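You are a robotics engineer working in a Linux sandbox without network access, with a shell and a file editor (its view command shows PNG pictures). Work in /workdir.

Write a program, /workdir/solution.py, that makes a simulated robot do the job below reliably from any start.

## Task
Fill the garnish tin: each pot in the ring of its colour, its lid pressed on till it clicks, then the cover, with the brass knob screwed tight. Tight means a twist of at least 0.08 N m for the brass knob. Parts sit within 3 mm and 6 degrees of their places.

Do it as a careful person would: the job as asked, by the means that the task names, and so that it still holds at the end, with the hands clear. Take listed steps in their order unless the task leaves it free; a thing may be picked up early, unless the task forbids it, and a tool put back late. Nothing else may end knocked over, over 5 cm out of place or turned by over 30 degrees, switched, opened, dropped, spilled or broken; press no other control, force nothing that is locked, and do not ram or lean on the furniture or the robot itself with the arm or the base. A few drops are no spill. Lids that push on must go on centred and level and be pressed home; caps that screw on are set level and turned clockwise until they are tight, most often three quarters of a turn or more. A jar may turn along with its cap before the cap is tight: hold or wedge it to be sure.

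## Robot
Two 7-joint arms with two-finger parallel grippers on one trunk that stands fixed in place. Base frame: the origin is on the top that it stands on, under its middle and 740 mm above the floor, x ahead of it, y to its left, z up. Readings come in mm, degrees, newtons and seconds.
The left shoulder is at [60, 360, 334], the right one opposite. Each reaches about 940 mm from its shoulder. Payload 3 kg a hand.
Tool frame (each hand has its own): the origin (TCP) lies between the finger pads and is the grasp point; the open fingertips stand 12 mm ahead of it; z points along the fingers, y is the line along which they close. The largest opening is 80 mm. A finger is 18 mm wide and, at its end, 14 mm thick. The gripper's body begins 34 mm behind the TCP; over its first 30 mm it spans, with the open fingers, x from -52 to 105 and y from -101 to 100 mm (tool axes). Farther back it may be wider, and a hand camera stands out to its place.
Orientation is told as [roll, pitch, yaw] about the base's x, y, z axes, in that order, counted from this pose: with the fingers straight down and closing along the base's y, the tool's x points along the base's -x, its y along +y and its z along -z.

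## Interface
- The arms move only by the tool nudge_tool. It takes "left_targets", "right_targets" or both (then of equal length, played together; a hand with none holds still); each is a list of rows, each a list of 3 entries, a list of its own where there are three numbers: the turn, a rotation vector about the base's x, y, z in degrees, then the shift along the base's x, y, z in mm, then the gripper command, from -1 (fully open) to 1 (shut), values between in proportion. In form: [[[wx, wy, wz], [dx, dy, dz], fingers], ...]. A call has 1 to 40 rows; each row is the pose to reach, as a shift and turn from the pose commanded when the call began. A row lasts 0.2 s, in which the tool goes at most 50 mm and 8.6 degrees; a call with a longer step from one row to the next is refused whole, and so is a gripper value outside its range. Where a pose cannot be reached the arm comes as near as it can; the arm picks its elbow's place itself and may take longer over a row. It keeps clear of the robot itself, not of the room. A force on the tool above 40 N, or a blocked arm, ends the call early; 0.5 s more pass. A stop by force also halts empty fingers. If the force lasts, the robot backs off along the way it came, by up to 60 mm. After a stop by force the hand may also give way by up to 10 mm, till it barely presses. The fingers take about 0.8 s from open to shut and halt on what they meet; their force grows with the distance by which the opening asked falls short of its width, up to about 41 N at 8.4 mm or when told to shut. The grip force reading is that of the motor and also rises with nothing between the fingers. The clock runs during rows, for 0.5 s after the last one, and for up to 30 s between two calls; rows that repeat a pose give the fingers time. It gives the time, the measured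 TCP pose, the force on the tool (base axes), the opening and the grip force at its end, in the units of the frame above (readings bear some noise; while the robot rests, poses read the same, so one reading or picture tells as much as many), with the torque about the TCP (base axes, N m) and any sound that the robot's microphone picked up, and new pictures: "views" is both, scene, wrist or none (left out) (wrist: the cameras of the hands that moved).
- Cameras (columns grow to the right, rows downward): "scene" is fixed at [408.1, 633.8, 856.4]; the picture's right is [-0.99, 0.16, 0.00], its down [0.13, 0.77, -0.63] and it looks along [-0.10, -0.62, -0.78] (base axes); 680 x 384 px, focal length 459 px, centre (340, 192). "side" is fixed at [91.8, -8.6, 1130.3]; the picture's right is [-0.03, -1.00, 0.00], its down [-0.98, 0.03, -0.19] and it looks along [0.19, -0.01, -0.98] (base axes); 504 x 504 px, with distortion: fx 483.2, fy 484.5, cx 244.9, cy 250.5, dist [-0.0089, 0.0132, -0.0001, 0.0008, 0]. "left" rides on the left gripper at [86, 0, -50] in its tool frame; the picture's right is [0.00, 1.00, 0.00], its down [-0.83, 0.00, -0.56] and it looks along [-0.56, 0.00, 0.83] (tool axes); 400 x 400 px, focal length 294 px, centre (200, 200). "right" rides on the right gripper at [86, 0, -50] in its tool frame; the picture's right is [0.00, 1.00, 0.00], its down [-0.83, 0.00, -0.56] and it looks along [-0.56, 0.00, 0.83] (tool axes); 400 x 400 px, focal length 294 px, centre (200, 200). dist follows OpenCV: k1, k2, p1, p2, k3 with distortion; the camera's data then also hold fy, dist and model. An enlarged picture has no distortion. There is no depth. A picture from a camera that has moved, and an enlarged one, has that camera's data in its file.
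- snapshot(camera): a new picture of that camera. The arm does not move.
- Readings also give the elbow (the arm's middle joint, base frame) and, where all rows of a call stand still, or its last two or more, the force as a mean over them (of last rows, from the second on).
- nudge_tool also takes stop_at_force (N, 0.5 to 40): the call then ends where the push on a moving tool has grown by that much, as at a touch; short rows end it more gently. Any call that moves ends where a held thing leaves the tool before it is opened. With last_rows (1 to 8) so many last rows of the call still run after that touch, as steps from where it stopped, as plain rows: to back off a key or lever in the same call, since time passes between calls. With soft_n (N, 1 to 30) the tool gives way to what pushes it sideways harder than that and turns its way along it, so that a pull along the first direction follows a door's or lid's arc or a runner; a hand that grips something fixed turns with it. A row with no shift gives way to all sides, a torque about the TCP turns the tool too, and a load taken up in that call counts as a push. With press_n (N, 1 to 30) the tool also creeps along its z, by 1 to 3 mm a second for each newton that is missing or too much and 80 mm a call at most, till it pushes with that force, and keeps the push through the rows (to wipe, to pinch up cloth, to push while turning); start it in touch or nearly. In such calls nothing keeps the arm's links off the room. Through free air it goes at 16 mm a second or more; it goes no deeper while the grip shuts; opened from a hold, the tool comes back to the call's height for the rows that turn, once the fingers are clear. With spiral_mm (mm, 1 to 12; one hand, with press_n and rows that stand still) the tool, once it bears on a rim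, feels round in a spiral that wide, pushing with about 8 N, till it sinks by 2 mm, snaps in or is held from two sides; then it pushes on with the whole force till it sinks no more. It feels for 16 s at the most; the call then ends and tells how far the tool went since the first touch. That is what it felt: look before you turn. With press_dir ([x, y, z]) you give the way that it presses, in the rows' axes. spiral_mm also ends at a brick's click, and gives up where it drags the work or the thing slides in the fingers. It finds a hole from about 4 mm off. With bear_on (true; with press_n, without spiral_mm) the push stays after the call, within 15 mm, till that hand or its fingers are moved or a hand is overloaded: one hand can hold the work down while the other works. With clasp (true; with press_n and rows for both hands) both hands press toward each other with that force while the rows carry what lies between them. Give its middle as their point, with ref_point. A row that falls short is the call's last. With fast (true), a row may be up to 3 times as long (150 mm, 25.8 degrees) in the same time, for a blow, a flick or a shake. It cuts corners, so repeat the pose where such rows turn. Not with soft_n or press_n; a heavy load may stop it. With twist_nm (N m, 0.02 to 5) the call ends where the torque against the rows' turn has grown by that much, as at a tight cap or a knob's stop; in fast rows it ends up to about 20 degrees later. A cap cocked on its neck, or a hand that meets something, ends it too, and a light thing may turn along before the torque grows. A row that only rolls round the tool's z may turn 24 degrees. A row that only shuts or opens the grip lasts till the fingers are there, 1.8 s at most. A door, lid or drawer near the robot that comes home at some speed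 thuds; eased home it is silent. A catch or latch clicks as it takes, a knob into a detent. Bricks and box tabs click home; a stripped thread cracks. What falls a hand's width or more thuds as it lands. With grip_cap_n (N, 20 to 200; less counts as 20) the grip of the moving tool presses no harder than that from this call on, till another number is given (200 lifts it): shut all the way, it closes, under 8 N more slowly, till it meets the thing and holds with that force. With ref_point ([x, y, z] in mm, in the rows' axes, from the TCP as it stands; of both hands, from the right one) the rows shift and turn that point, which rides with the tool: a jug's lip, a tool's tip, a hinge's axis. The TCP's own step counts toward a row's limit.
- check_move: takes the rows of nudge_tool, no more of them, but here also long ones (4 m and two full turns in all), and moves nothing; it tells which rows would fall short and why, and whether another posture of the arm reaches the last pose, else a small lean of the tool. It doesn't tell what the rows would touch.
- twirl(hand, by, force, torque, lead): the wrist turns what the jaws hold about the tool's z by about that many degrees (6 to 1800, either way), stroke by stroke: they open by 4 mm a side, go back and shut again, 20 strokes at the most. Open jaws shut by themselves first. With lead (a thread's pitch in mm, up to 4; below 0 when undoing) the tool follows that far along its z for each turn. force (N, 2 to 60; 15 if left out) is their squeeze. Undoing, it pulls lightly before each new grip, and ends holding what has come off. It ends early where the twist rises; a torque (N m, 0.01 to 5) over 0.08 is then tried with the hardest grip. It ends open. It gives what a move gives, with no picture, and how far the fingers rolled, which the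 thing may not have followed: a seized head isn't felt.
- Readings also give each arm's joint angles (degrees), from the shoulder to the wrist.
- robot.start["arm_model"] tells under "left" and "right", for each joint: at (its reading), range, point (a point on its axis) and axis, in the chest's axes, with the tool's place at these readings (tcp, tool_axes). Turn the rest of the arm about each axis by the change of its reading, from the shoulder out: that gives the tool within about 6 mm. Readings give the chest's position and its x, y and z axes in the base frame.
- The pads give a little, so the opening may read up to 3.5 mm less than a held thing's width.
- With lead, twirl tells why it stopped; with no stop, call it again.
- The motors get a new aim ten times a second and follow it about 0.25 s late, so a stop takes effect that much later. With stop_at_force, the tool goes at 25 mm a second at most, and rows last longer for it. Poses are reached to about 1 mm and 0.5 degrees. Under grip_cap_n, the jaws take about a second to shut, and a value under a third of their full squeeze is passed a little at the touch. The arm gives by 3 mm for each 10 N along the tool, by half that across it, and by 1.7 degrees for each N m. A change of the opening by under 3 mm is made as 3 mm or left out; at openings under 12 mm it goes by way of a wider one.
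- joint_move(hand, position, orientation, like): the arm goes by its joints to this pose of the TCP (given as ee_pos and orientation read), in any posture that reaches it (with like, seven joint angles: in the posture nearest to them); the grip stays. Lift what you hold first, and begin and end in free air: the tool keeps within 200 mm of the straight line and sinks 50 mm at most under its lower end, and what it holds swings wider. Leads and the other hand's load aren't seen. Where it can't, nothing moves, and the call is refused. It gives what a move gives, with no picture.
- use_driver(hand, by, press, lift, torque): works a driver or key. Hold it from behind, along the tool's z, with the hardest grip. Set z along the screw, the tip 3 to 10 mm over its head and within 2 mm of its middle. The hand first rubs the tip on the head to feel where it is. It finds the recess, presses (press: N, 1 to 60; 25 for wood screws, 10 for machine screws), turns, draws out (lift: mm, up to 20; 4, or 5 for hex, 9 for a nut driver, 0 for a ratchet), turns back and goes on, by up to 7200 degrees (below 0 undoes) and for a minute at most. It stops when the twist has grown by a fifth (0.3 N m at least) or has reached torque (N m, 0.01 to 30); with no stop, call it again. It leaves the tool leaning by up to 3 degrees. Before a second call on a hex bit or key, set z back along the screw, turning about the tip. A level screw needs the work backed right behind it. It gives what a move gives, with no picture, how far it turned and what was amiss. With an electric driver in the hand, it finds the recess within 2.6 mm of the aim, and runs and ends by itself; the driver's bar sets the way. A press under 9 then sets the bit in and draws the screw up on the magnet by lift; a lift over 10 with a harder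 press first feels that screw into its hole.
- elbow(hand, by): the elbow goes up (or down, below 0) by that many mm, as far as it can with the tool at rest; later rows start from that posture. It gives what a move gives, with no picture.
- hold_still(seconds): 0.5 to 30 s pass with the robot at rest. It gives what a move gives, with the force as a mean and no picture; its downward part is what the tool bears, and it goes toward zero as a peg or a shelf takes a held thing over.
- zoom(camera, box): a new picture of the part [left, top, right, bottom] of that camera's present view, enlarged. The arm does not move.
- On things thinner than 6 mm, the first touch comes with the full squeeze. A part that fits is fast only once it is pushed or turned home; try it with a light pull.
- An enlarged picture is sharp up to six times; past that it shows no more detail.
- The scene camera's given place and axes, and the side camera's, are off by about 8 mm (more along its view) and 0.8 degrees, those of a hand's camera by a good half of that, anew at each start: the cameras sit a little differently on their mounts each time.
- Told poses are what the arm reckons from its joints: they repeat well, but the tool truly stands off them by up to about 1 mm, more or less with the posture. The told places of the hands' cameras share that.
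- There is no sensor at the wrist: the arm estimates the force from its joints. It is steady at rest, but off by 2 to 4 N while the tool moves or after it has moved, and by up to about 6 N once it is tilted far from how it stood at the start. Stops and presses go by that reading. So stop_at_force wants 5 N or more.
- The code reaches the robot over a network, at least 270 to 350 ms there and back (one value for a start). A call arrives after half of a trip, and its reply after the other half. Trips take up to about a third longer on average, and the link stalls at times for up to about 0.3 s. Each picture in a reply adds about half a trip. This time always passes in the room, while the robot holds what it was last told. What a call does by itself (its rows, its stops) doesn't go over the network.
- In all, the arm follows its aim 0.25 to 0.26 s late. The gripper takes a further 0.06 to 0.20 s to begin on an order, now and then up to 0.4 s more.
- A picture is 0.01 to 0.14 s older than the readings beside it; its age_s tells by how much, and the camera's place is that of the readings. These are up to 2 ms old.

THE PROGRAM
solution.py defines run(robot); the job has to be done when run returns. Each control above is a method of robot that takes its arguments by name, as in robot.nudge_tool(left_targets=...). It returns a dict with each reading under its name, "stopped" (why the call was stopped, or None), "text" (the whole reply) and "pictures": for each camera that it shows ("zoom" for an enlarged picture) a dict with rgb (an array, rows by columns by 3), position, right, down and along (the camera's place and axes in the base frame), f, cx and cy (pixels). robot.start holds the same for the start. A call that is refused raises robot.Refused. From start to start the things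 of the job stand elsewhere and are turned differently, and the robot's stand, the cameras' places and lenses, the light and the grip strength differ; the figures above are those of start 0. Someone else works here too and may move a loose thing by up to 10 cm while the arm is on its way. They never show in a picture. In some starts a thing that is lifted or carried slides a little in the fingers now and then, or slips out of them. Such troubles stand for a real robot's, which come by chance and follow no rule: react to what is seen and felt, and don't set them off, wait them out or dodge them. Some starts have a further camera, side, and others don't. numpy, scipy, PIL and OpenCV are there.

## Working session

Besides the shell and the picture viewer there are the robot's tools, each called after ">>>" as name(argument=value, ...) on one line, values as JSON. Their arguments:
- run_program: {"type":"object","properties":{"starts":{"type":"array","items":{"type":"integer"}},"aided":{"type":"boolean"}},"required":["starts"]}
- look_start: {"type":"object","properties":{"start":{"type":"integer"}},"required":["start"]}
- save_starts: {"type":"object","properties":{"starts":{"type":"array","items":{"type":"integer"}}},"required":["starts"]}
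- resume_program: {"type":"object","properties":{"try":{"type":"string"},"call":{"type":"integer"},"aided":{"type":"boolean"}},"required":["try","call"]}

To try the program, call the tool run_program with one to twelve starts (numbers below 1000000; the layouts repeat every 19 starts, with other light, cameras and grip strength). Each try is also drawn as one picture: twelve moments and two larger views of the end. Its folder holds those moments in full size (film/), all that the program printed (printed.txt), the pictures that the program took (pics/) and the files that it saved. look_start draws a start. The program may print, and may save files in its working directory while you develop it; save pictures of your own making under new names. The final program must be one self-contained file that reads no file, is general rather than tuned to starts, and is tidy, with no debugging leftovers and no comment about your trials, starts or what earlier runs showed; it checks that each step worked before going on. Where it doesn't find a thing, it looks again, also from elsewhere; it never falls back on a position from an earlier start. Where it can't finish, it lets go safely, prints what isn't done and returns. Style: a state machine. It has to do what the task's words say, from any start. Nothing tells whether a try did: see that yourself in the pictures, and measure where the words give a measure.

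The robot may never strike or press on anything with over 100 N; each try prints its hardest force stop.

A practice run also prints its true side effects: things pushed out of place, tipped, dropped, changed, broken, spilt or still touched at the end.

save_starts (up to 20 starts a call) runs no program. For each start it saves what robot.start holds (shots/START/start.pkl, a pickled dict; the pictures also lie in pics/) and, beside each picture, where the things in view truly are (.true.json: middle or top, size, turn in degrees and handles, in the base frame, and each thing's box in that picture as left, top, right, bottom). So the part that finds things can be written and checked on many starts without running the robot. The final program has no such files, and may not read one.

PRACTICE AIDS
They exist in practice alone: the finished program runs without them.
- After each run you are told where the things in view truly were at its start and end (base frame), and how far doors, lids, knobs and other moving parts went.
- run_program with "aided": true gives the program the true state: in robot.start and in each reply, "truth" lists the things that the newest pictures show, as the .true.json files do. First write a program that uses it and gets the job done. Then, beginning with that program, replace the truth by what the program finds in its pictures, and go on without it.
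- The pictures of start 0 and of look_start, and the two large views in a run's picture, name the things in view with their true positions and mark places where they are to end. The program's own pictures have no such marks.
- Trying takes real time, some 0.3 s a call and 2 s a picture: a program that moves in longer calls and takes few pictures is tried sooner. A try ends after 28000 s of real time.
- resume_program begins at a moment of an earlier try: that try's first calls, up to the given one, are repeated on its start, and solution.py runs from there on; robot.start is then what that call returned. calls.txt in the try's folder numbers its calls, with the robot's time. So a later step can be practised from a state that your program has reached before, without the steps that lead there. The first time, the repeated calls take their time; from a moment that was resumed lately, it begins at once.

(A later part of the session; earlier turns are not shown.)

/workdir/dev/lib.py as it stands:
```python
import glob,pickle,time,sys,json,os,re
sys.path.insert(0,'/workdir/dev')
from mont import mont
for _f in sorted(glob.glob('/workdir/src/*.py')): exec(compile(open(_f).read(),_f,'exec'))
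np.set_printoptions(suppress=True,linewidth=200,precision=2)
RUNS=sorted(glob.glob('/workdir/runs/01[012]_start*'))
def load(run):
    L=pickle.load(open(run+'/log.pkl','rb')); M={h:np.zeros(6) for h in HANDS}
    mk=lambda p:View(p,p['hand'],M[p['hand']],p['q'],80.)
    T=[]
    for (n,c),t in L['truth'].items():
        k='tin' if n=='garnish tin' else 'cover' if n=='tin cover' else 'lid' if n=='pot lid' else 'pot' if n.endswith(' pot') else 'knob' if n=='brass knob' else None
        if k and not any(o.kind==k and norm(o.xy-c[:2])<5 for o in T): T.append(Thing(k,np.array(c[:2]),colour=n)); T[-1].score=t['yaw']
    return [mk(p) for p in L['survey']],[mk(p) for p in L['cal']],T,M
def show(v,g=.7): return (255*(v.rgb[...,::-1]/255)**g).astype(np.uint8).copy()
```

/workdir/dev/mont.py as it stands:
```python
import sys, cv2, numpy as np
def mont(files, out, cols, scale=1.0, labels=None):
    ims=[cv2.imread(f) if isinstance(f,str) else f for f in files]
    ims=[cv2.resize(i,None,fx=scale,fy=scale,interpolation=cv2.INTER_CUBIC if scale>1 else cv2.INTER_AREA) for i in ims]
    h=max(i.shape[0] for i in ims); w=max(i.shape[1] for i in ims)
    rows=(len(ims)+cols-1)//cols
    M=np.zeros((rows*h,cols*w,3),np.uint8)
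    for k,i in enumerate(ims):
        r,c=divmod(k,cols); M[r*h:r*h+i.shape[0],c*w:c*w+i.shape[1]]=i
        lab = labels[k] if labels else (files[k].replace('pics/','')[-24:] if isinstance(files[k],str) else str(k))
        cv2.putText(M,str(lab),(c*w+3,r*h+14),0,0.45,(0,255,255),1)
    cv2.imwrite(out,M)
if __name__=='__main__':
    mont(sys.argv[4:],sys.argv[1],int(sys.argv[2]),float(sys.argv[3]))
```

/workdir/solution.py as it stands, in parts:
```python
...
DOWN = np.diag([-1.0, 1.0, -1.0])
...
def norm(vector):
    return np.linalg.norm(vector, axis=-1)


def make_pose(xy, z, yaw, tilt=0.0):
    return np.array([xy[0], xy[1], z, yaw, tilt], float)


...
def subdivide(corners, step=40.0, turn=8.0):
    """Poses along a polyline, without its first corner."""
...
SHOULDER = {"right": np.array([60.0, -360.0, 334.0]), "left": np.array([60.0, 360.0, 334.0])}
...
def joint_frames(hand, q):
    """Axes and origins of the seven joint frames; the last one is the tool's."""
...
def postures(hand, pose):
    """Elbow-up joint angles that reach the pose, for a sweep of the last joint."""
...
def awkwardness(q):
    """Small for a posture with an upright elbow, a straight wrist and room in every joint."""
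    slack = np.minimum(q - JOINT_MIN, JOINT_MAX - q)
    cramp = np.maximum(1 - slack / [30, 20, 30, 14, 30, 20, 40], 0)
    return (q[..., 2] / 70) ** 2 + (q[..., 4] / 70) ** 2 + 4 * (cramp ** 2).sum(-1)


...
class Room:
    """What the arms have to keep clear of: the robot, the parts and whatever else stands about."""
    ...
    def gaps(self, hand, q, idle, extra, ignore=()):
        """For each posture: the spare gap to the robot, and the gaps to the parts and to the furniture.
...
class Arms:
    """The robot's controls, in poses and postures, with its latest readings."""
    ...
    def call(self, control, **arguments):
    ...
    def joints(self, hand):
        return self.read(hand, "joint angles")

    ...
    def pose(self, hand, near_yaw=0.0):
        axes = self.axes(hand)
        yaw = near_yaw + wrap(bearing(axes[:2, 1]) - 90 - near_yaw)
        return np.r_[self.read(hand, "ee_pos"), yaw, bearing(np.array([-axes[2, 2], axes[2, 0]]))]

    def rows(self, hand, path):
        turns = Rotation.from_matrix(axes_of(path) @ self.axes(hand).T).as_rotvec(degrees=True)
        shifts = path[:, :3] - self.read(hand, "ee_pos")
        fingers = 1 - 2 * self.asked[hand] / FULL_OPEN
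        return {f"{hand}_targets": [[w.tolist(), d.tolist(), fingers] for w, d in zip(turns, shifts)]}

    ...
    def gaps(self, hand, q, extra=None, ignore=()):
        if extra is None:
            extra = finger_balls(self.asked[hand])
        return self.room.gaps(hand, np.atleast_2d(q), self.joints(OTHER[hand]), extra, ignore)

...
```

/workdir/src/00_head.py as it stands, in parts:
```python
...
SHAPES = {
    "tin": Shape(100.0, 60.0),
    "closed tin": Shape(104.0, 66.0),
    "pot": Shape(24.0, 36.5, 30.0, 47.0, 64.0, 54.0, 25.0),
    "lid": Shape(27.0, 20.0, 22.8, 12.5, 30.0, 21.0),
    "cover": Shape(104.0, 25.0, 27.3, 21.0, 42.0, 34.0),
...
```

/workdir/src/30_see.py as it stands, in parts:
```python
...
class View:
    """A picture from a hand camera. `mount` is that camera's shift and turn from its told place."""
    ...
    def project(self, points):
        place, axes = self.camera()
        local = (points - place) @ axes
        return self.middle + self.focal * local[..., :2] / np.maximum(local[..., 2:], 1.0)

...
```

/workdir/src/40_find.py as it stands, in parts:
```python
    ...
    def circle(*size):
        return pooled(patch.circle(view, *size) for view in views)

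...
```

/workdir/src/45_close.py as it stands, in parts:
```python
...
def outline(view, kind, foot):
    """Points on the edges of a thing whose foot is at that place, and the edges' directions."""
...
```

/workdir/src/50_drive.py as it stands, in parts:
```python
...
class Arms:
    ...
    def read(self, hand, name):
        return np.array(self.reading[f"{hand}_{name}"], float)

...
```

>>> run_program(starts=[0,4], aided=true)

```text
start 0: the program ran to its end; ended at 238 s after 117 calls; force stops 0; side effects: none; picture: runs/013_start0/film.png
truly, at the start (base frame, mm): garnish tin middle [370.0, -24.0, 30.0], turned -84.0 degrees; candied fruit pot middle [200.0, -331.0, 18.0], turned 74.0 degrees; pistachio pot middle [180.0, -202.0, 18.0], turned -16.0 degrees; coconut pot middle [593.0, -320.0, 18.0], turned 115.0 degrees; raisin pot middle [426.0, -200.0, 18.0], turned -10.0 degrees; cashew pot middle [399.0, -459.0, 18.0], turned 53.0 degrees; almond pot middle [291.0, -342.0, 18.0], turned 64.0 degrees; rose petal pot middle [71.0, -230.0, 18.0], turned -11.0 degrees; tin cover middle [416.0, 239.0, 18.0], turned -91.0 degrees; pot lid middle [222.0, 328.0, 10.0], turned -170.0 degrees; pot lid middle [256.0, 141.0, 10.0], turned -117.0 degrees; pot lid middle [97.0, 184.0, 10.0], turned 48.0 degrees; pot lid middle [197.0, 36.0, 10.0], turned -116.0 degrees; pot lid middle [149.0, -71.0, 10.0], turned -149.0 degrees; pot lid middle [327.0, -190.0, 10.0], turned 84.0 degrees; pot lid middle [245.0, -426.0, 10.0], turned -108.0 degrees
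truly, at the end (base frame, mm): garnish tin middle [370.0, -24.0, 30.0], turned -84.0 degrees; candied fruit pot middle [370.0, -24.0, 22.0], turned 20.0 degrees; pistachio pot middle [180.0, -202.0, 18.0], turned -16.0 degrees; coconut pot middle [593.0, -320.0, 18.0], turned 115.0 degrees; raisin pot middle [424.0, 14.0, 22.0], turned -49.0 degrees; cashew pot middle [399.0, -459.0, 18.0], turned 53.0 degrees; almond pot middle [291.0, -342.0, 18.0], turned 64.0 degrees; rose petal pot middle [71.0, -230.0, 18.0], turned -11.0 degrees; tin cover middle [416.0, 239.0, 18.0], turned -91.0 degrees; pot lid middle [222.0, 328.0, 10.0], turned -170.0 degrees; pot lid middle [256.0, 141.0, 10.0], turned -117.0 degrees; pot lid middle [97.0, 184.0, 10.0], turned 48.0 degrees; pot lid middle [197.0, 36.0, 10.0], turned -116.0 degrees; pot lid middle [149.0, -71.0, 10.0], turned -149.0 degrees; pot lid middle [327.0, -190.0, 10.0], turned 84.0 degrees; pot lid middle [245.0, -426.0, 10.0], turned -108.0 degrees
Trouble: the left arm found no way.
Not done: 5 pot, 7 lid, 1 cover, 1 knob, tightening the knob.

start 4: the program ran to its end; ended at 1010 s after 527 calls; force stops 0; side effects: gt knob is still touched; picture: runs/013_start4/film.png
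truly, at the start (base frame, mm): garnish tin middle [413.0, -28.0, 30.0], turned -94.0 degrees; candied fruit pot middle [229.0, 62.0, 18.0], turned -13.0 degrees; pistachio pot middle [387.0, -468.0, 18.0], turned -35.0 degrees; coconut pot middle [451.0, -280.0, 18.0], turned -115.0 degrees; raisin pot middle [622.0, -331.0, 18.0], turned 156.0 degrees; cashew pot middle [438.0, -371.0, 18.0], turned 163.0 degrees; almond pot middle [251.0, -247.0, 18.0], turned 71.0 degrees; rose petal pot middle [394.0, -194.0, 18.0], turned -168.0 degrees; tin cover middle [403.0, 206.0, 18.0], turned -87.0 degrees; pot lid middle [40.0, 185.0, 10.0], turned -66.0 degrees; pot lid middle [211.0, 148.0, 10.0], turned 71.0 degrees; pot lid middle [119.0, 100.0, 10.0], turned 86.0 degrees; pot lid middle [141.0, -8.0, 10.0], turned 156.0 degrees; pot lid middle [200.0, -112.0, 10.0], turned -57.0 degrees; pot lid middle [67.0, -197.0, 10.0], turned -89.0 degrees; pot lid middle [150.0, -254.0, 10.0], turned 49.0 degrees
truly, at the end (base frame, mm): garnish tin middle [414.0, -29.0, 30.0], turned -94.0 degrees; candied fruit pot middle [415.0, -28.0, 22.0], turned -16.0 degrees; pistachio pot middle [411.0, -94.0, 22.0], turned -114.0 degrees; coconut pot middle [470.0, -65.0, 22.0], turned -73.0 degrees; raisin pot middle [473.0, 2.0, 22.0], turned 107.0 degrees; cashew pot middle [419.0, 37.0, 22.0], turned 115.0 degrees; almond pot middle [359.0, 8.0, 22.0], turned 38.0 degrees; rose petal pot middle [355.0, -58.0, 22.0], turned -82.0 degrees; tin cover middle [415.0, -29.0, 68.0], turned -110.0 degrees; pot lid middle [411.0, -94.0, 44.0], turned -132.0 degrees; pot lid middle [473.0, 2.0, 44.0], turned 52.0 degrees; pot lid middle [359.0, 8.0, 44.0], turned 37.0 degrees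; pot lid middle [355.0, -58.0, 44.0], turned -178.0 degrees; pot lid middle [415.0, -28.0, 44.0], turned -29.0 degrees; pot lid middle [419.0, 37.0, 44.0], turned -32.0 degrees; pot lid middle [470.0, -65.0, 44.0], turned 61.0 degrees
Trouble: the knob is not between the fingers.
Not done: tightening the knob.
```

```bash
cd /workdir && tail -n 22 runs/013_start0/log.txt | cut -c1-230; echo ......; awk '/^START_THREAD/{f=1} f' runs/013_start4/log.txt | cut -c1-260 | head -60; tail -1 runs/013_start4/log.txt
```

```text
    106 nudge r  t219 [423.4  13.7  34.4  35.9  -0. ] F [0. 1. 2.] Mz -0.09 op 54.3 q [ 33  29  11 131 -14  21  20] 
    107 nudge r  t220 [423.   13.6 109.5  35.9   0.1] F [ 0.  1. -1.] Mz -0.04 op 54.3 q [ 31  18  14 133 -10  30  17] 
    108 view 32
      locate tin [370.46 -24.6 ] 0.0 12.0 -> [370.62 -24.94] 0.64
      locate_tin [370.46 -24.6   35.93] 12.0 -> [370.62 -24.94  35.93] 0.64
      locate pot [424.06  13.79] 4.0 8.0 -> [424.02  13.41] 0.48
CHOOSE [190s]
  plan blue pot left grip [ 291. -343.   30.  120.    0.] hover [ 291. -343.] to [310.   2.  34. 156.   0.]  ring 3
APPROACH [190s]
    109 joint r  t224 [ 335.7 -427.4  373.5   10.9   12.7] F [ 1. -1.  1.] Mz 0.01 op 54.3 q [ -6 -46   3 152 -16  82  -9] 
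    110 joint r  t227 [ 166.1 -757.9  360.5  -30.    -0.1] F [-0. -2.  2.] Mz 0.02 op 54.3 q [-72 -25  -3 140  -1  65 -44] 
    111 nudge l  t229 [166.6 757.9 360.6  29.8  -0.1] F [ 0.  1. -0.] Mz 0.15 op 63.9 q [-72 -25  -3 140  -1  65 -44] 
    112 joint l  t232 [ 585.   233.6  578.3 -123.     3.1] F [0. 1. 1.] Mz 0.01 op 63.9 q [  13   -1    1   83   -3   97 -109] 
    113 joint_move left REFUSED joint_move was refused: it found no way there; nothing moved
    114 joint l  t235 [ 621.3  -26.4  553.1 -169.1   18.1] F [-1.  1.  1.] Mz -0.11 op 63.9 q [  45   13  -10   75   -5   74 -132] 
    115 joint_move left REFUSED joint_move was refused: it found no way there; nothing moved
    116 joint l  t238 [ 474.2 -238.9  553.   164.1   21.3] F [-1. -0.  1.] Mz -0.18 op 63.9 q [  52   21    7   64  -10   72 -135] 
    117 joint_move left REFUSED joint_move was refused: it found no way there; nothing moved
TROUBLE the left arm found no way
RECOVER [199s]
FINISH [199s]
END 199
......
START_THREAD [881s]
    429 nudge l  t857 [413.5 -26.4 135.3  56.1   0.1] F [-0. -0. -1.] Mz 0.1 op 28.1 q [ 55  14  -7 133   4  33 101] 
    430 nudge l  t858 [413.5 -26.6 110.5  56.2  -0.1] F [ 0.  0. -1.] Mz 0.23 op 28.1 q [ 55  18  -7 133   4  30 101] 
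    431 nudge l {'stop_at_force': 6} t861 [413.7 -27.3 101.5  56.2  -0.1] F [0. 2. 2.] Mz 0.23 op 28.1 q [ 55  19  -7 133   4  28 101] ["stopped in row 6 (left hand): the force on the tool changed by as much as was asked; the commanded pose now lies on the row
    432 nudge l {'press_n': 8} t862 [413.7 -27.4 101.5  56.2  -0.1] F [-1.  3.  6.] Mz 0.22 op 28.1 q [ 55  19  -7 132   4  28 101] 
    433 nudge l {'press_n': 8, 'twist_nm': 0.3} t864 [414.4 -28.1 100.2  66.8   0.1] F [0. 1. 1.] Mz 0.11 op 29.0 q [ 57  20  -9 132   7  29 110] ['stopped in row 3 (left hand): the torque grew by the amount asked; the commanded pose is now the measured one']
    434 nudge l  t865 [414.4 -28.1 100.1  66.9   0.1] F [ 1.  0. -0.] Mz 0.13 op 38.9 q [ 57  20  -9 132   7  29 110] 
TIGHTEN [898s]
    435 nudge l  t866 [414.4 -28.1 100.1  66.9   0.1] F [ 1.  0. -0.] Mz 0.12 op 38.9 q [ 57  20  -9 132   7  29 110] 
    436 nudge l {'grip_cap_n': 200} t868 [414.4 -28.1 100.2  66.9   0.1] F [1. 0. 0.] Mz 0.1 op 29.0 q [ 57  20  -9 132   7  29 110] 
      truth new tin cover [415. -29.  68.] -110.0
    437 nudge l {'press_n': 8} t870 [414.7 -28.5 100.2  66.9   0.1] F [-1.  2.  7.] Mz 0.1 op 29.0 q [ 57  20  -9 132   7  29 110] 
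    438 nudge l {'press_n': 8, 'twist_nm': 0.3} t871 [414.7 -28.5 100.2  66.9   0.1] F [0. 2. 9.] Mz 0.11 op 28.7 q [ 57  20  -9 132   7  29 110] 
    439 nudge l  t872 [414.7 -28.5 100.2  66.9   0.2] F [2. 1. 4.] Mz 0.11 op 28.7 q [ 57  20  -9 132   7  29 110] 
    440 nudge l  t875 [414.7 -28.5 100.2  66.9   0.1] F [ 1. -0.  0.] Mz 0.13 op 38.9 q [ 57  20  -9 132   7  29 110] 
    441 nudge l  t876 [414.7 -28.3  98.5  66.9   0.1] F [1. 0. 0.] Mz 0.22 op 38.9 q [ 57  20  -9 132   7  28 110] 
    442 nudge l {'grip_cap_n': 200} t878 [414.1 -28.5  98.6  66.8  -0.3] F [-1. -1.  1.] Mz 0.1 op 29.7 q [ 58  20  -9 132   6  29 110] 
    443 nudge l {'press_n': 8} t880 [414.3 -28.6  98.6  66.8  -0.3] F [-2.  2.  8.] Mz 0.1 op 29.7 q [ 58  20  -9 132   6  29 110] 
    444 nudge l {'press_n': 8, 'twist_nm': 0.3} t881 [414.3 -28.7  98.6  66.8  -0.1] F [-2.  1.  8.] Mz 0.1 op 29.7 q [ 58  20  -9 132   6  29 110] 
    445 nudge l  t882 [414.3 -28.7  98.6  66.8   0.1] F [-1.  0.  6.] Mz 0.1 op 29.7 q [ 57  20  -9 132   6  28 110] 
    446 nudge l  t884 [414.3 -28.6  98.6  66.8   0.1] F [ 0. -0.  0.] Mz 0.1 op 38.6 q [ 57  20  -9 132   7  28 110] 
    447 nudge l  t886 [414.2 -28.6  96.9  66.8   0.1] F [ 2. -1.  1.] Mz 0.12 op 38.6 q [ 57  20  -9 132   7  28 110] 
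    448 nudge l {'grip_cap_n': 200} t888 [414.2 -28.6  96.9  66.8   0.1] F [ 1. -1.  1.] Mz 0.12 op 29.7 q [ 57  20  -9 132   7  28 110] 
    449 nudge l {'press_n': 8} t890 [414.3 -28.7  96.9  66.8   0.1] F [-0.  1.  8.] Mz 0.11 op 29.7 q [ 57  20  -9 132   7  28 110] 
    450 nudge l {'press_n': 8, 'twist_nm': 0.3} t891 [414.3 -28.7  96.9  66.8   0.1] F [-0.  1.  8.] Mz 0.11 op 29.7 q [ 57  20  -9 132   7  28 110] 
    451 nudge l  t892 [414.3 -28.7  96.9  66.8   0.1] F [ 1. -0.  4.] Mz 0.1 op 29.7 q [ 57  20  -9 132   7  28 110] 
    452 nudge l  t894 [414.5 -28.7  95.9  67.3   0.1] F [ 2. -1.  1.] Mz 0.1 op 38.6 q [ 57  20  -9 132   7  28 110] 
    453 nudge l  t895 [414.4 -28.6  97.   66.8   0.1] F [1. 0. 0.] Mz 0.11 op 38.6 q [ 57  20  -9 132   7  28 110] 
      truth new tin cover [415. -27.  68.] -110.0
    454 nudge l {'grip_cap_n': 200} t897 [414.4 -28.2  97.1  66.8  -0.4] F [2. 0. 1.] Mz 0.21 op 29.7 q [ 58  20  -9 132   6  29 110] 
    455 nudge l {'press_n': 8} t899 [414.5 -28.3  97.   66.8  -0.3] F [0. 3. 8.] Mz 0.21 op 29.7 q [ 58  20  -9 132   6  28 110] 
    456 nudge l {'press_n': 8, 'twist_nm': 0.3} t900 [414.6 -28.4  97.   66.8  -0.1] F [1. 2. 8.] Mz 0.2 op 29.7 q [ 57  20  -9 132   6  28 110] 
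    457 nudge l  t901 [414.5 -28.3  97.   66.8   0. ] F [2. 0. 3.] Mz 0.21 op 29.7 q [ 57  20  -9 132   6  28 110] 
    458 nudge l  t903 [414.5 -28.3  96.1  66.8   0. ] F [3. 0. 0.] Mz 0.31 op 39.6 q [ 57  20  -9 132   7  28 110] 
    459 nudge l  t904 [414.5 -28.3  96.1  66.8   0. ] F [3. 0. 0.] Mz 0.3 op 39.6 q [ 57  20  -9 132   7  28 110] 
    460 nudge l {'grip_cap_n': 200} t906 [414.5 -28.4  96.7  66.8   0. ] F [3. 1. 2.] Mz 0.18 op 29.7 q [ 57  20  -9 132   6  28 110] 
    461 nudge l {'press_n': 8} t908 [414.5 -28.4  96.6  66.7   0.1] F [1. 3. 8.] Mz 0.17 op 29.7 q [ 57  20  -9 132   7  28 110] 
    462 nudge l {'press_n': 8, 'twist_nm': 0.3} t909 [414.9 -28.7  96.6  67.2   0.1] F [-0.  2.  9.] Mz 0.22 op 29.7 q [ 57  20  -9 132   7  28 110] 
    463 nudge l  t910 [414.6 -28.7  96.6  67.3   0.1] F [3. 0. 4.] Mz 0.23 op 29.7 q [ 57  20  -9 132   7  28 110] 
    464 nudge l  t912 [414.3 -28.5  95.8  67.2   0.1] F [2. 0. 1.] Mz 0.26 op 39.6 q [ 57  20  -9 132   7  28 110] 
    465 nudge l  t913 [414.4 -28.7  96.7  66.7  -0.3] F [ 2.  1. -0.] Mz 0.12 op 39.6 q [ 58  20  -9 132   6  29 110] 
    466 nudge l {'grip_cap_n': 200} t915 [414.4 -28.6  96.5  66.7  -0.3] F [ 1.  2. -0.] Mz 0.11 op 29.7 q [ 58  20  -9 132   6  29 110] 
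    467 nudge l {'press_n': 8} t916 [414.7 -28.9  96.5  66.7  -0.3] F [-1.  1.  6.] Mz 0.12 op 29.7 q [ 58  20  -9 132   6  29 110] 
      truth new coconut pot [470. -64.  22.] -73.0
    468 nudge l {'press_n': 8, 'twist_nm': 0.3} t918 [414.7 -29.   96.5  66.6   0. ] F [-2.  1.  9.] Mz 0.08 op 29.7 q [ 57  20  -9 132   6  28 110] 
    469 nudge l  t919 [414.9 -28.5  96.5  67.1   0.1] F [1. 0. 2.] Mz 0.05 op 29.7 q [ 57  20  -9 132   7  28 110] 
    470 nudge l  t921 [415.  -28.3  95.1  67.1   0.1] F [1. 1. 0.] Mz 0.2 op 39.6 q [ 57  20  -9 132   7  28 110] 
    471 nudge l  t922 [414.6 -29.1  96.4  67.1   0.1] F [0. 1. 0.] Mz 0.13 op 39.6 q [ 57  20  -9 132   7  28 110] 
    472 nudge l {'grip_cap_n': 200} t924 [414.5 -29.   96.2  66.7   0.1] F [-0.  2.  1.] Mz 0.19 op 29.4 q [ 57  20  -9 132   7  28 110] 
    473 nudge l {'press_n': 8} t926 [414.7 -29.2  96.2  66.7   0.1] F [-2.  4.  8.] Mz 0.19 op 29.4 q [ 57  20  -9 132   7  28 110] 
    474 nudge l {'press_n': 8, 'twist_nm': 0.3} t927 [414.7 -29.2  96.2  66.7   0.1] F [-2.  4.  8.] Mz 0.19 op 29.4 q [ 57  20  -9 132   7  28 110] 
      truth new candied fruit pot [415. -28.  22.] -16.0
      truth new pot lid [415. -28.  44.] -29.0
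    475 nudge l  t928 [414.7 -29.4  96.2  67.2   0.1] F [-0.  2.  3.] Mz 0.23 op 29.4 q [ 57  20  -9 132   7  28 110] 
    476 nudge l  t931 [414.6 -29.3  96.2  67.2   0.1] F [0. 2. 1.] Mz 0.21 op 39.6 q [ 57  20  -9 132   7  28 110] 
    477 nudge l  t932 [414.7 -29.3  96.2  66.7   0.1] F [ 0.  1. -0.] Mz 0.24 op 39.6 q [ 57  20  -9 132   7  28 110] 
    478 nudge l {'grip_cap_n': 200} t934 [414.5 -29.6  94.9  66.7  -0.4] F [-0.  1.  1.] Mz 0.28 op 29.4 q [ 58  20  -9 132   6  28 110] 
    479 nudge l {'press_n': 8} t935 [414.6 -29.6  94.9  66.7  -0.3] F [-2.  1.  7.] Mz 0.27 op 29.4 q [ 57  20  -9 132   6  28 110] 
    480 nudge l {'press_n': 8, 'twist_nm': 0.3} t937 [414.6 -29.6  94.9  66.6  -0.1] F [-2. -1.  8.] Mz 0.25 op 29.4 q [ 57  20  -9 132   6  28 110] 
    481 nudge l  t938 [414.6 -29.6  94.9  66.6   0. ] F [-2. -1.  5.] Mz 0.25 op 29.4 q [ 57  20  -9 132   7  28 110] 
END 1132
```

```bash
cd /workdir && grep -E "REFUSED|fall short|plan |TROUBLE" runs/013_start4/log.txt | cut -c1-170; awk '/^CHOOSE/{n++} n==2||n==9' runs/013_start4/log.txt | cut -c1-190; grep -c . runs/013_start0/calls.txt; sed -n '112,117p' runs/013_start0/calls.txt | cut -c1-300
```

```text
  plan red pot right grip [230.  63.  30.  90.   0.] hover [230.  63.] to [414. -28.  34.  86.   0.]  ring 0
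  plan yellow pot right grip [ 439. -370.   30.  135.    0.] hover [ 469. -371.] to [419.  37.  34.  86.   0.]  ring 2
  plan pink pot left grip [ 395. -193.   30.  120.    0.] hover [ 395. -193.] to [354. -57.  34. 206.   0.]  ring 4
  plan blue pot left grip [ 252. -245.   30.    0.    0.] hover [ 252. -245.] to [359.   9.  34. -34.   0.]  ring 3
  plan purple pot right grip [ 621. -332.   30.   75.    0.] hover [ 621. -332.] to [472.   0.  34.  26.   0.]  ring 1
  plan green pot right grip [ 388. -466.   32.  150.  -12.] hover [ 388. -466.] to [ 480. -450.   32.  135.  -12.] aside ring 5
  plan green pot right grip [ 481. -450.   30.  150.    0.] hover [ 481. -450.] to [409. -94.  34.  85.   0.]  ring 5
  plan white pot right grip [ 451. -279.   30.  105.    0.] hover [ 451. -279.] to [468. -65.  34. 146.   0.]  ring 6
  plan  lid left grip [ 201. -110.   23.  240.    0.] hover [ 201. -110.] to [414. -28.  57. 266.   0.]  ring 0
  plan  lid right grip [211. 150.  23.  15.   0.] hover [211. 150.] to [472.   2.  57.  -3.   0.]  ring 1
  plan  lid left grip [  68. -193.   23.  240.    0.] hover [  68. -193.] to [419.  38.  57. 296.   0.]  ring 2
  plan  lid right grip [120. 102.  23. 225.   0.] hover [120. 102.] to [358.   9.  57. 176.   0.]  ring 3
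  plan  lid left grip [ 152. -251.   24.  195.  -12.] hover [ 147. -221.] to [ 230. -150.   24.  225.  -12.] aside ring 4
    298 check left hand would fall short: row 1, 2, 3 (row 1: the arm would meet the robot's body; short by 19.0 mm and 0.0 degrees; another posture of the arm reaches th
  plan  lid left grip [141.  -6.  24. 135. -12.] hover [141.  -6.] to [210. -60.  24. 135. -12.] aside ring 4
  plan  lid left grip [210. -60.  23.   0.   0.] hover [210. -60.] to [354. -57.  57.  25.   0.]  ring 4
  plan  lid right grip [ 40. 188.  25. 315.  24.] hover [ 40. 188.] to [190. 120.  25. 315.  24.] aside ring 5
  plan  lid right grip [191. 120.  23.   0.   0.] hover [191. 120.] to [409. -94.  57. -64.   0.]  ring 5
  plan  lid left grip [ 151. -253.   25.  255.  -24.] hover [ 151. -253.] to [ 230. -150.   25.  270.  -24.] aside ring 6
  plan  lid left grip [ 230. -150.   23.    0.    0.] hover [ 230. -150.] to [470. -65.  57.  -4.   0.]  ring 6
  plan  cover left grip [404. 207.  27.   0.   0.] hover [404. 207.] to [414. -27.  77. -34.   0.]  ring 0
  plan  knob left grip [ 358. -265.   20.    0.    0.] hover [ 358. -265.] to [414. -28.  96.  26.   0.]  ring 0
TROUBLE the knob is not between the fingers
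CHOOSE [124s]
  plan yellow pot right grip [ 439. -370.   30.  135.    0.] hover [ 469. -371.] to [419.  37.  34.  86.   0.]  ring 2
APPROACH [130s]
    82 nudge r  t174 [413.7 -28.2 109.8  86.   -0.1] F [-1.  0.  1.] Mz 0.08 op 64.0 q [ 46  13  -2 140   1  26 -44] 
    83 joint r  t176 [299.9  -6.3 187.4 149.7  -0.7] F [0. 1. 0.] Mz 0.05 op 64.0 q [ 47  -4   9 145   1  45 -95] 
    84 joint r  t178 [ 469.  -372.2  110.1  134.9   -0.3] F [-0.  0.  1.] Mz 0.19 op 64.0 q [  16    4  -17  155    4   22 -140] 
    85 view 29
      locate pot [ 438.54 -370.28] 0.0 14.0 -> [ 438.07 -371.35] 0.47
    86 check every row is in reach
GRASP [137s]
    87 nudge r  t180 [ 437.2 -370.9   60.7  135.     0.2] F [-0. -0.  1.] Mz 0.31 op 64.0 q [   8   10   -8  159    6   11 -140] 
    88 nudge r {'stop_at_force': 8} t183 [ 438.3 -370.5   30.   135.     0.3] F [0. 0. 2.] Mz 0.23 op 64.0 q [   4   17   -3  157    9    5 -144] 
    89 nudge r {'grip_cap_n': 25.0} t185 [ 438.3 -370.4   30.   135.1    0.3] F [0. 0. 2.] Mz 0.23 op 47.2 q [   4   17   -3  157    9    5 -144] 
      truth new cashew pot [ 469. -371.   98.] 163.0
    90 nudge r  t187 [ 468.5 -371.5  110.3  135.1   -0.1] F [0. 0. 1.] Mz 0.23 op 47.2 q [   8    4   -9  155    2   22 -138] 
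CARRY [143s]
      truth new cashew pot [418.  38.  97.] 113.0
    91 nudge r  t190 [419.2  37.4 109.3  85.5  -0.3] F [0. 0. 1.] Mz 0.12 op 47.2 q [ 46  19   2 131  -1  30 -37] 
AIM [147s]
    92 view 30
      locate tin [413.92 -28.72] 0.0 12.0 -> [413.72 -28.32] 0.29
      locate_tin [413.92 -28.72  25.77] 12.0 -> [413.72 -28.32  25.77] 0.29
      locate ring [418.59  37.5 ] 0.0 2.5 -> [418.54  37.14] 0.49
      locate_load pot [419.2  37.4 109.3  85.5  -0.3] -> [-0.84  1.19] 0.34
    93 nudge r  t192 [418.   36.7 108.9  85.6   0.2] F [-0. -1.  0.] Mz 0.2 op 47.2 q [ 46  19   1 130  -1  30 -37] 
SET_IN [149s]
      truth new cashew pot [418.  37.  29.] 114.0
    94 nudge r  t194 [418.6  36.9  41.4  86.2   0. ] F [-0.  0.  1.] Mz 0.07 op 47.2 q [ 46  29   2 129  -2  22 -37] 
      truth new cashew pot [418.  38.  22.] 113.0
    95 nudge r {'stop_at_force': 6} t196 [419.1  37.5  34.1  85.6   0. ] F [-0. -0.  1.] Mz 0.24 op 47.2 q [ 46  30   2 128  -2  22 -36] ["stopped in row 6 (right hand): the force on the too
CHECK [153s]
    96 nudge r  t197 [419.1  37.5  34.   85.6   0. ] F [-0. -0.  1.] Mz 0.24 op 54.1 q [ 46  30   2 128  -2  22 -36] 
    97 nudge r  t199 [419.1  37.6 110.   85.6  -0.1] F [-0. -1.  1.] Mz -0.01 op 54.1 q [ 45  19   3 130  -2  30 -36] 
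    98 view 31
      locate tin [413.72 -28.32] 0.0 12.0 -> [413.71 -28.28] 0.45
      locate_tin [413.72 -28.32  25.77] 12.0 -> [413.71 -28.28  25.77] 0.45
      locate pot [418.57  37.54] 4.0 8.0 -> [419.21  37.79] 0.35
CHOOSE [552s]
  plan  lid left grip [ 201. -110.   23.  240.    0.] hover [ 201. -110.] to [414. -28.  57. 266.   0.]  ring 0
APPROACH [552s]
    201 joint r  t455 [ 339.2 -185.6  408.6  111.9   27.8] F [2. 0. 1.] Mz -0.18 op 54.1 q [ 21 -31  20 136 -14  92 -76] 
    202 joint r  t459 [ 166.3 -758.   360.6  -30.    -0.1] F [-1. -0.  2.] Mz 0.13 op 54.1 q [-72 -25  -2 140  -1  65 -44] 
    203 nudge l  t460 [166.3 758.  360.6  30.   -0.2] F [0. 0. 1.] Mz 0.17 op 29.7 q [-72 -25  -3 140  -1  65 -44] 
    204 joint l  t463 [402.3 247.4 207.3 -35.   12.1] F [ 1.  2. -0.] Mz 0.24 op 29.7 q [ -2 -11  16 149  16  61 -34] 
    205 joint l  t467 [ 201.1 -109.5  110.1 -120.1    0.1] F [2. 0. 0.] Mz 0.12 op 29.7 q [ 77  14  -4 139   2  27 -48] 
    206 view 48
      locate lid [ 201.15 -109.61] 0.0 14.0 -> [ 200.71 -110.8 ] 0.56
    207 check every row is in reach
GRASP [562s]
    208 nudge l  t469 [ 200.8 -110.5   43.5 -120.1   -0. ] F [1. 1. 1.] Mz 0.27 op 29.7 q [ 76  24  -2 138   3  18 -49] 
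    209 nudge l {'stop_at_force': 8} t471 [ 201.  -110.4   23.5 -120.     0. ] F [-0. -1.  2.] Mz 0.14 op 29.7 q [ 75  27  -1 137   3  16 -49] 
    210 nudge l {'grip_cap_n': 200.0} t473 [ 200.5 -111.5   23.5 -120.     0.2] F [ 0. -0. -0.] Mz 0.12 op 12.5 q [ 76  27  -2 137   2  16 -48] 
      truth new pot lid [ 201. -109.   96.] -57.0
    211 nudge l  t474 [ 201.1 -108.9  109.9 -120.    -0.4] F [1. 1. 0.] Mz 0.2 op 12.5 q [ 74  14  -1 140   1  26 -48] 
CARRY [566s]
      truth new pot lid [414. -28.  97.] -31.0
    212 nudge l  t477 [413.7 -28.5 110.2 -94.2  -0.1] F [-0.  0.  0.] Mz 0.11 op 12.5 q [ 60  18 -12 132   7  30 -52] 
AIM [569s]
    213 view 49
      locate tin [413.6  -28.44] 0.0 12.0 -> [413.05 -28.07] 0.53
      locate_tin [413.6  -28.44  25.77] 12.0 -> [413.05 -28.07  26.77] 0.53
      locate pot [413.05 -28.07] 4.0 2.5 -> [412.91 -27.47] 0.43
      locate_load lid [413.7 -28.5 110.2 265.8  -0.1] -> [-2.47 -0.05] 0.36
    214 nudge l  t479 [412.8 -27.4 109.9 -93.2   0. ] F [1. 0. 0.] Mz 0.22 op 12.5 q [ 60  18 -12 132   8  30 -51] 
PRESS_ON [571s]
      truth new pot lid [413. -27.  50.] -30.0
    215 nudge l  t480 [413.  -27.5  63.7 -93.2   0.4] F [ 0. -0. -0.] Mz 0.08 op 12.5 q [ 60  25 -12 132  10  24 -53] 
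      truth new pot lid [413. -28.  45.] -30.0
    216 nudge l {'stop_at_force': 6} t482 [412.6 -27.8  59.  -93.2   0. ] F [0. 2. 2.] Mz 0.13 op 12.5 q [ 59  26 -10 131  12  24 -54] ["stopped in row 5 (left hand): the force on the tool c
    217 nudge l {'stop_at_force': 6} t484 [412.6 -28.4  59.1 -93.2  -0. ] F [-1. -0.  1.] Mz 0.12 op 12.5 q [ 60  26 -11 132  11  24 -53] ["stopped in row 3 (left hand): the force on the too
    218 nudge l {'press_n': 22} t486 [413.7 -28.6  57.4 -93.2  -0.3] F [-4.  3. 22.] Mz 0.19 op 12.5 q [ 59  26 -10 131  12  23 -54] ['heard: snap']
    219 nudge l  t488 [413.7 -28.2  57.5 -93.1  -0.5] F [-1.  0.  8.] Mz 0.16 op 12.5 q [ 59  26 -10 131  12  23 -54] 
CHECK [583s]
    220 nudge l  t489 [413.7 -27.8  57.6 -93.1  -0.2] F [ 1. -0.  5.] Mz 0.14 op 12.5 q [ 59  26 -10 131  11  24 -54] 
    221 nudge l  t491 [413.7 -27.6  57.5 -93.1  -0.2] F [2. 1. 1.] Mz 0.15 op 21.4 q [ 59  26 -10 131  11  24 -54] 
    222 nudge l  t493 [413.1 -27.5 108.3 -93.1  -0.2] F [-0.  1. -0.] Mz 0.09 op 21.4 q [ 60  18 -12 133   8  30 -51] 
    223 view 50
      locate tin [413.05 -28.07] 0.0 12.0 -> [413.19 -28.1 ] 0.5
      locate_tin [413.05 -28.07  26.77] 12.0 -> [413.19 -28.1   26.77] 0.5
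      locate lid [413.19 -28.1 ] 34.0 8.0 -> [413.78 -26.76] 0.43
114
112 232.5 s joint_move
113 234.8 s joint_move
114 237.5 s joint_move
```

```bash
cd /workdir && grep -E "locate_load" runs/013_start*/log.txt | sed 's/.*locate_load//; s/\[[^]]*\] ->//' | tr '\n' ';'; echo; cat >> dev/lib.py <<'E'
def views(run):
    out=[]
    for d in pickle.load(open(f'/workdir/runs/{run}/views.pkl','rb')):
        p=dict(d['p']); p['rgb']=cv2.imdecode(p['rgb'],-1); d['mk']=(lambda p=p,d=d:View(p,d['hand'],d['mount'],d['q'],d['opening'])); out.append(d)
    return out
def crop(v,kind,foot,half=None,size=300,P=None):
    if P is None: P,_=outline(v,kind,foot)
    px=v.project(P); c=(px.min(0)+px.max(0))/2 if half is None else v.project(foot+[0,0,15.])
    half=half or abs(px-c).max()*1.2
    k=size/(2*half); A=np.array([[k,0,size/2-k*c[0]],[0,k,size/2-k*c[1]]])
    im=cv2.warpAffine(show(v,.6),A,(size,size),flags=cv2.INTER_CUBIC)
    for p in px@A[:,:2].T+A[:,2]: cv2.circle(im,tuple(np.round(p*16).clip(-9e3,9e3).astype(int).tolist()),12,(0,0,255),-1,cv2.LINE_AA,4)
    return im
E
cat > dev/v5.py <<'E'
exec(open('/workdir/dev/lib.py').read())
ims=[];lab=[]
for i,d in enumerate(views(sys.argv[1])):
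    if d['state']=='aim':
        v=d['mk'](); k=d['kind']; foot=d['pose'][:3]-[0,0,SHAPES[k].grip_z]
        ims.append(crop(v,k,foot,110 if k!='lid' else 95,320)); lab.append(f'{i} {k} {d["hand"][0]}')
mont([ims[i] for i in (0,1,2,5,7,8,9,10,11,12,14,15)],'view/a.png',4,1,[lab[i] for i in (0,1,2,5,7,8,9,10,11,12,14,15)])
E
python3 dev/v5.py 013_start4
```

```text
 pot  [ 1.53 -0.59] 0.49; pot  [ 0.05 -0.01] 0.42; pot  [-0.13 -0.38] 0.39; pot  [-0.84  1.19] 0.34; pot  [ 0.34 -0.28] 0.33; pot  [ 0.29 -0.31] 0.49; pot  [-1.39  0.67] 0.37; pot  [0.45 1.26] 0.36; pot  [-1.47  0.91] 0.29; lid  [-2.47 -0.05] 0.36; lid  [ 0.99 -0.47] 0.22; lid  [-0.95  1.77] 0.35; lid  [-0.1  -0.37] 0.36; lid  [-3.25  1.83] 0.31; lid  [-0.57  0.31] 0.32; lid  [-1.46  0.61] 0.36; cover  [-2.7   2.09] 0.35; knob  [ 7.15 -2.74] 0.25;
```

View /workdir/view/a.png

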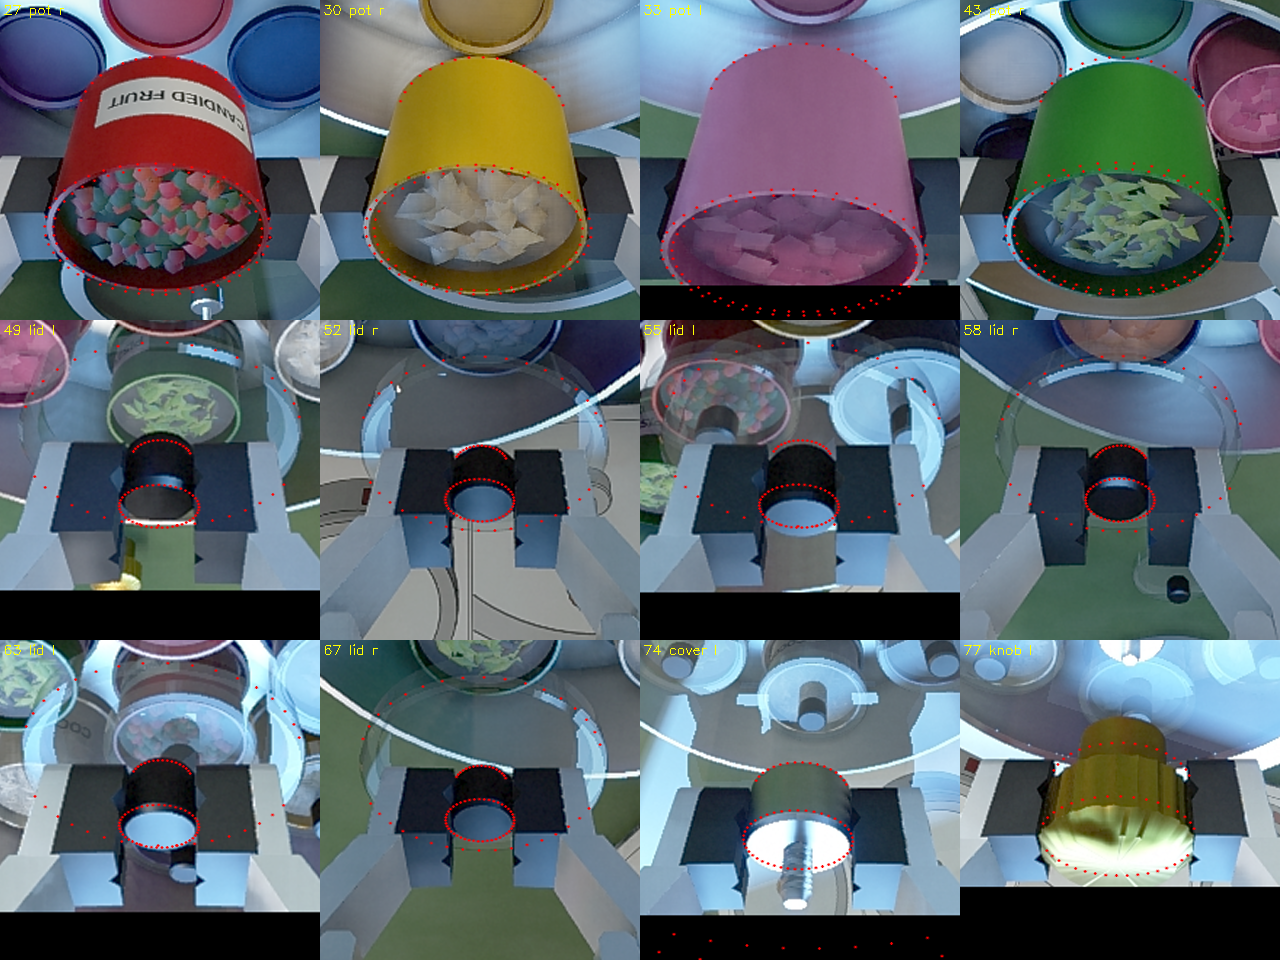

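```bash
cd /workdir && cat > dev/x1.py <<'E'

def run(robot):
    room=Room(); a=Arms(robot,room); h='left'; a.asked[h]=64.
    np.set_printoptions(suppress=True,linewidth=200,precision=2)
    q0=a.joints(h)
    def jm(q):
        ax,o=joint_frames(h,q); ang=Rotation.from_matrix(ax[6]@DOWN).as_euler('xyz',degrees=True)
        try: a.call('joint_move',hand=h,position=o[6].tolist(),orientation=ang.tolist(),like=q.tolist()); return 'ok'
        except Trouble as t: return str(t)[24:]
    for z,yaw in ((110,120),(110,90),(110,180),(150,120),(200,120),(260,120),(330,120)):
        p=make_pose((291,-343),z,yaw); q=postures(h,p); q=q[awkwardness(q).argmin()]
        c=a.call('check_move',**a.rows(h,subdivide([a.pose(h,yaw),p],120,30)))['text'][:150]
        r=jm(q); print(z,yaw,q.round(),a.gaps(h,q)[0].round(),c,'|',r)
        if r=='ok': jm(q0)
    jm(q0)
    p=make_pose((370,100),200,180); q=postures(h,p); jm(q[awkwardness(q).argmin()]); cmd=p.copy(); E=[]
    rs=np.random.default_rng(1)
    for i in range(24):
        t=p+np.r_[rs.uniform(-1,1,3)*[60,60,60]*(1 if i%3==0 else .03),0,0] if i%3==0 else cmd+np.r_[rs.uniform(-1,1,2)*1.5,-30*(i%3==1),0,0]
        n=int(np.ceil(norm(t-cmd)/40)); rows=[[[0,0,0],((t-cmd)[:3]*min(k+1,n)/n).tolist(),-.6] for k in range(n+1)]
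        a.call('nudge_tool',left_targets=rows); cmd=t; E.append(a.pose(h,180)-cmd)
    print(np.array(E).T)
    a.call('hold_still',seconds=2); print(a.pose(h,180)-cmd)
E
cat src/*.py dev/x1.py > solution.py
```

```text
(no output)
```

>>> resume_program(try="013_start0", call=114)

```text
start 0: the program ran to its end; ended at 291 s after 43 calls; force stops 0; side effects: none; picture: runs/014_start0/film.png
truly, at the start (base frame, mm): garnish tin middle [370.0, -24.0, 30.0], turned -84.0 degrees; candied fruit pot middle [200.0, -331.0, 18.0], turned 74.0 degrees; pistachio pot middle [180.0, -202.0, 18.0], turned -16.0 degrees; coconut pot middle [593.0, -320.0, 18.0], turned 115.0 degrees; raisin pot middle [426.0, -200.0, 18.0], turned -10.0 degrees; cashew pot middle [399.0, -459.0, 18.0], turned 53.0 degrees; almond pot middle [291.0, -342.0, 18.0], turned 64.0 degrees; rose petal pot middle [71.0, -230.0, 18.0], turned -11.0 degrees; tin cover middle [416.0, 239.0, 18.0], turned -91.0 degrees; pot lid middle [222.0, 328.0, 10.0], turned -170.0 degrees; pot lid middle [256.0, 141.0, 10.0], turned -117.0 degrees; pot lid middle [97.0, 184.0, 10.0], turned 48.0 degrees; pot lid middle [197.0, 36.0, 10.0], turned -116.0 degrees; pot lid middle [149.0, -71.0, 10.0], turned -149.0 degrees; pot lid middle [327.0, -190.0, 10.0], turned 84.0 degrees; pot lid middle [245.0, -426.0, 10.0], turned -108.0 degrees
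truly, at the end (base frame, mm): garnish tin middle [370.0, -24.0, 30.0], turned -84.0 degrees; candied fruit pot middle [370.0, -24.0, 22.0], turned 20.0 degrees; pistachio pot middle [180.0, -202.0, 18.0], turned -16.0 degrees; coconut pot middle [593.0, -320.0, 18.0], turned 115.0 degrees; raisin pot middle [424.0, 14.0, 22.0], turned -49.0 degrees; cashew pot middle [399.0, -459.0, 18.0], turned 53.0 degrees; almond pot middle [291.0, -342.0, 18.0], turned 64.0 degrees; rose petal pot middle [71.0, -230.0, 18.0], turned -11.0 degrees; tin cover middle [416.0, 239.0, 18.0], turned -91.0 degrees; pot lid middle [222.0, 328.0, 10.0], turned -170.0 degrees; pot lid middle [256.0, 141.0, 10.0], turned -117.0 degrees; pot lid middle [97.0, 184.0, 10.0], turned 48.0 degrees; pot lid middle [197.0, 36.0, 10.0], turned -116.0 degrees; pot lid middle [149.0, -71.0, 10.0], turned -149.0 degrees; pot lid middle [327.0, -190.0, 10.0], turned 84.0 degrees; pot lid middle [245.0, -426.0, 10.0], turned -108.0 degrees
110 120 [  72.   49.    0.   77.   -0.   54. -168.] [ 23. 140. -17.] every row is in reach | it found no way there; nothing moved
110 90 [  49.   55.   33.   76.  -32.   58. -183.] [ 33. 140. -17.] every row is in reach | it found no way there; nothing moved
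110 180 [  72.   49.    0.   77.   -0.   54. -108.] [ 23. 140. -17.] every row is in reach | it found no way there; nothing moved
150 120 [  71.   46.    0.   77.   -0.   57. -168.] [ 20. 180.  23.] every row is in reach | it found no way there; nothing moved
200 120 [  71.   42.    1.   75.   -0.   62. -168.] [  3. 230.  47.] every row is in reach | it found no way there; nothing moved
260 120 [  71.   39.    1.   72.   -0.   69. -168.] [ -7. 290.  51.] every row is in reach | ok
330 120 [  71.   38.    1.   64.   -0.   79. -168.] [  9. 328.  87.] every row is in reach | ok
[[ 0.08  0.14  0.47  0.3  -0.06  0.45 -0.18 -0.19  0.82 -0.15 -0.03 -0.26 -0.38  0.17  0.44 -0.58 -0.35  0.52 -0.15  0.12  0.16  0.14 -0.33  0.5 ]
 [ 0.24  0.01  0.03 -0.35  0.33 -0.53  0.48 -0.03  0.32 -0.02 -0.1   0.57  0.31  0.34 -0.    0.45  0.56  0.3   0.79  0.26  0.11  0.61  0.4   0.55]
 [ 0.1  -0.1   0.1  -0.01  0.29  0.39 -0.29  0.21  0.31  0.21  0.11  0.21 -0.23 -0.13  0.17  0.17  0.37  0.07 -0.29 -0.39 -0.29  0.35  0.45  0.55]
 [-0.1  -0.1  -0.1  -0.1  -0.1  -0.1  -0.1  -0.1  -0.1  -0.1  -0.1  -0.1  -0.1  -0.1  -0.1  -0.1  -0.1  -0.1  -0.1  -0.1  -0.1  -0.1  -0.1  -0.1 ]
 [-0.2  -0.2  -0.2  -0.1  -0.2  -0.2  -0.2  -0.2  -0.1  -0.1  -0.2  -0.1  -0.1  -0.2  -0.2  -0.2  -0.1  -0.2  -0.1  -0.2  -0.1  -0.2  -0.2  -0.2 ]]
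[ 0.5   0.55  0.55 -0.1  -0.2 ]
```

```bash
cd /workdir && cat > dev/x1.py <<'E'

def run(robot):
    room=Room(); a=Arms(robot,room); h='left'; a.asked[h]=64.
    np.set_printoptions(suppress=True,linewidth=200,precision=0)
    q0=a.joints(h)
    def jm(q,like=True):
        ax,o=joint_frames(h,q); ang=Rotation.from_matrix(ax[6]@DOWN).as_euler('xyz',degrees=True)
        try: a.call('joint_move',hand=h,position=o[6].tolist(),orientation=ang.tolist(),**({'like':q.tolist()} if like else {})); return True
        except Trouble as t: return False
    def best(xy,z,yaw=180):
        q=postures(h,make_pose(xy,z,yaw)); return q[awkwardness(q).argmin()]
    for xy in ((291,-343),(300,-310),(310,-280),(320,-250),(350,-343),(420,-320),(230,-300),(250,-380),(420,-250)):
        q=best(xy,110); r=jm(q); print(xy,round(norm(xy-SHOULDER[h][:2])),q,r,a.joints(h) if r else '')
        if r: jm(q0)
    print('no like',jm(best((291,-343),110),False),a.joints(h)); jm(q0)
    print('steps',[jm(best((291,-343),z)) for z in (260,230,200,150,110)])
    jm(q0); print('from side',jm(best((330,-150),150)),jm(best((291,-343),110)))
E
cat src/*.py dev/x1.py > solution.py
```

```text
(no output)
```

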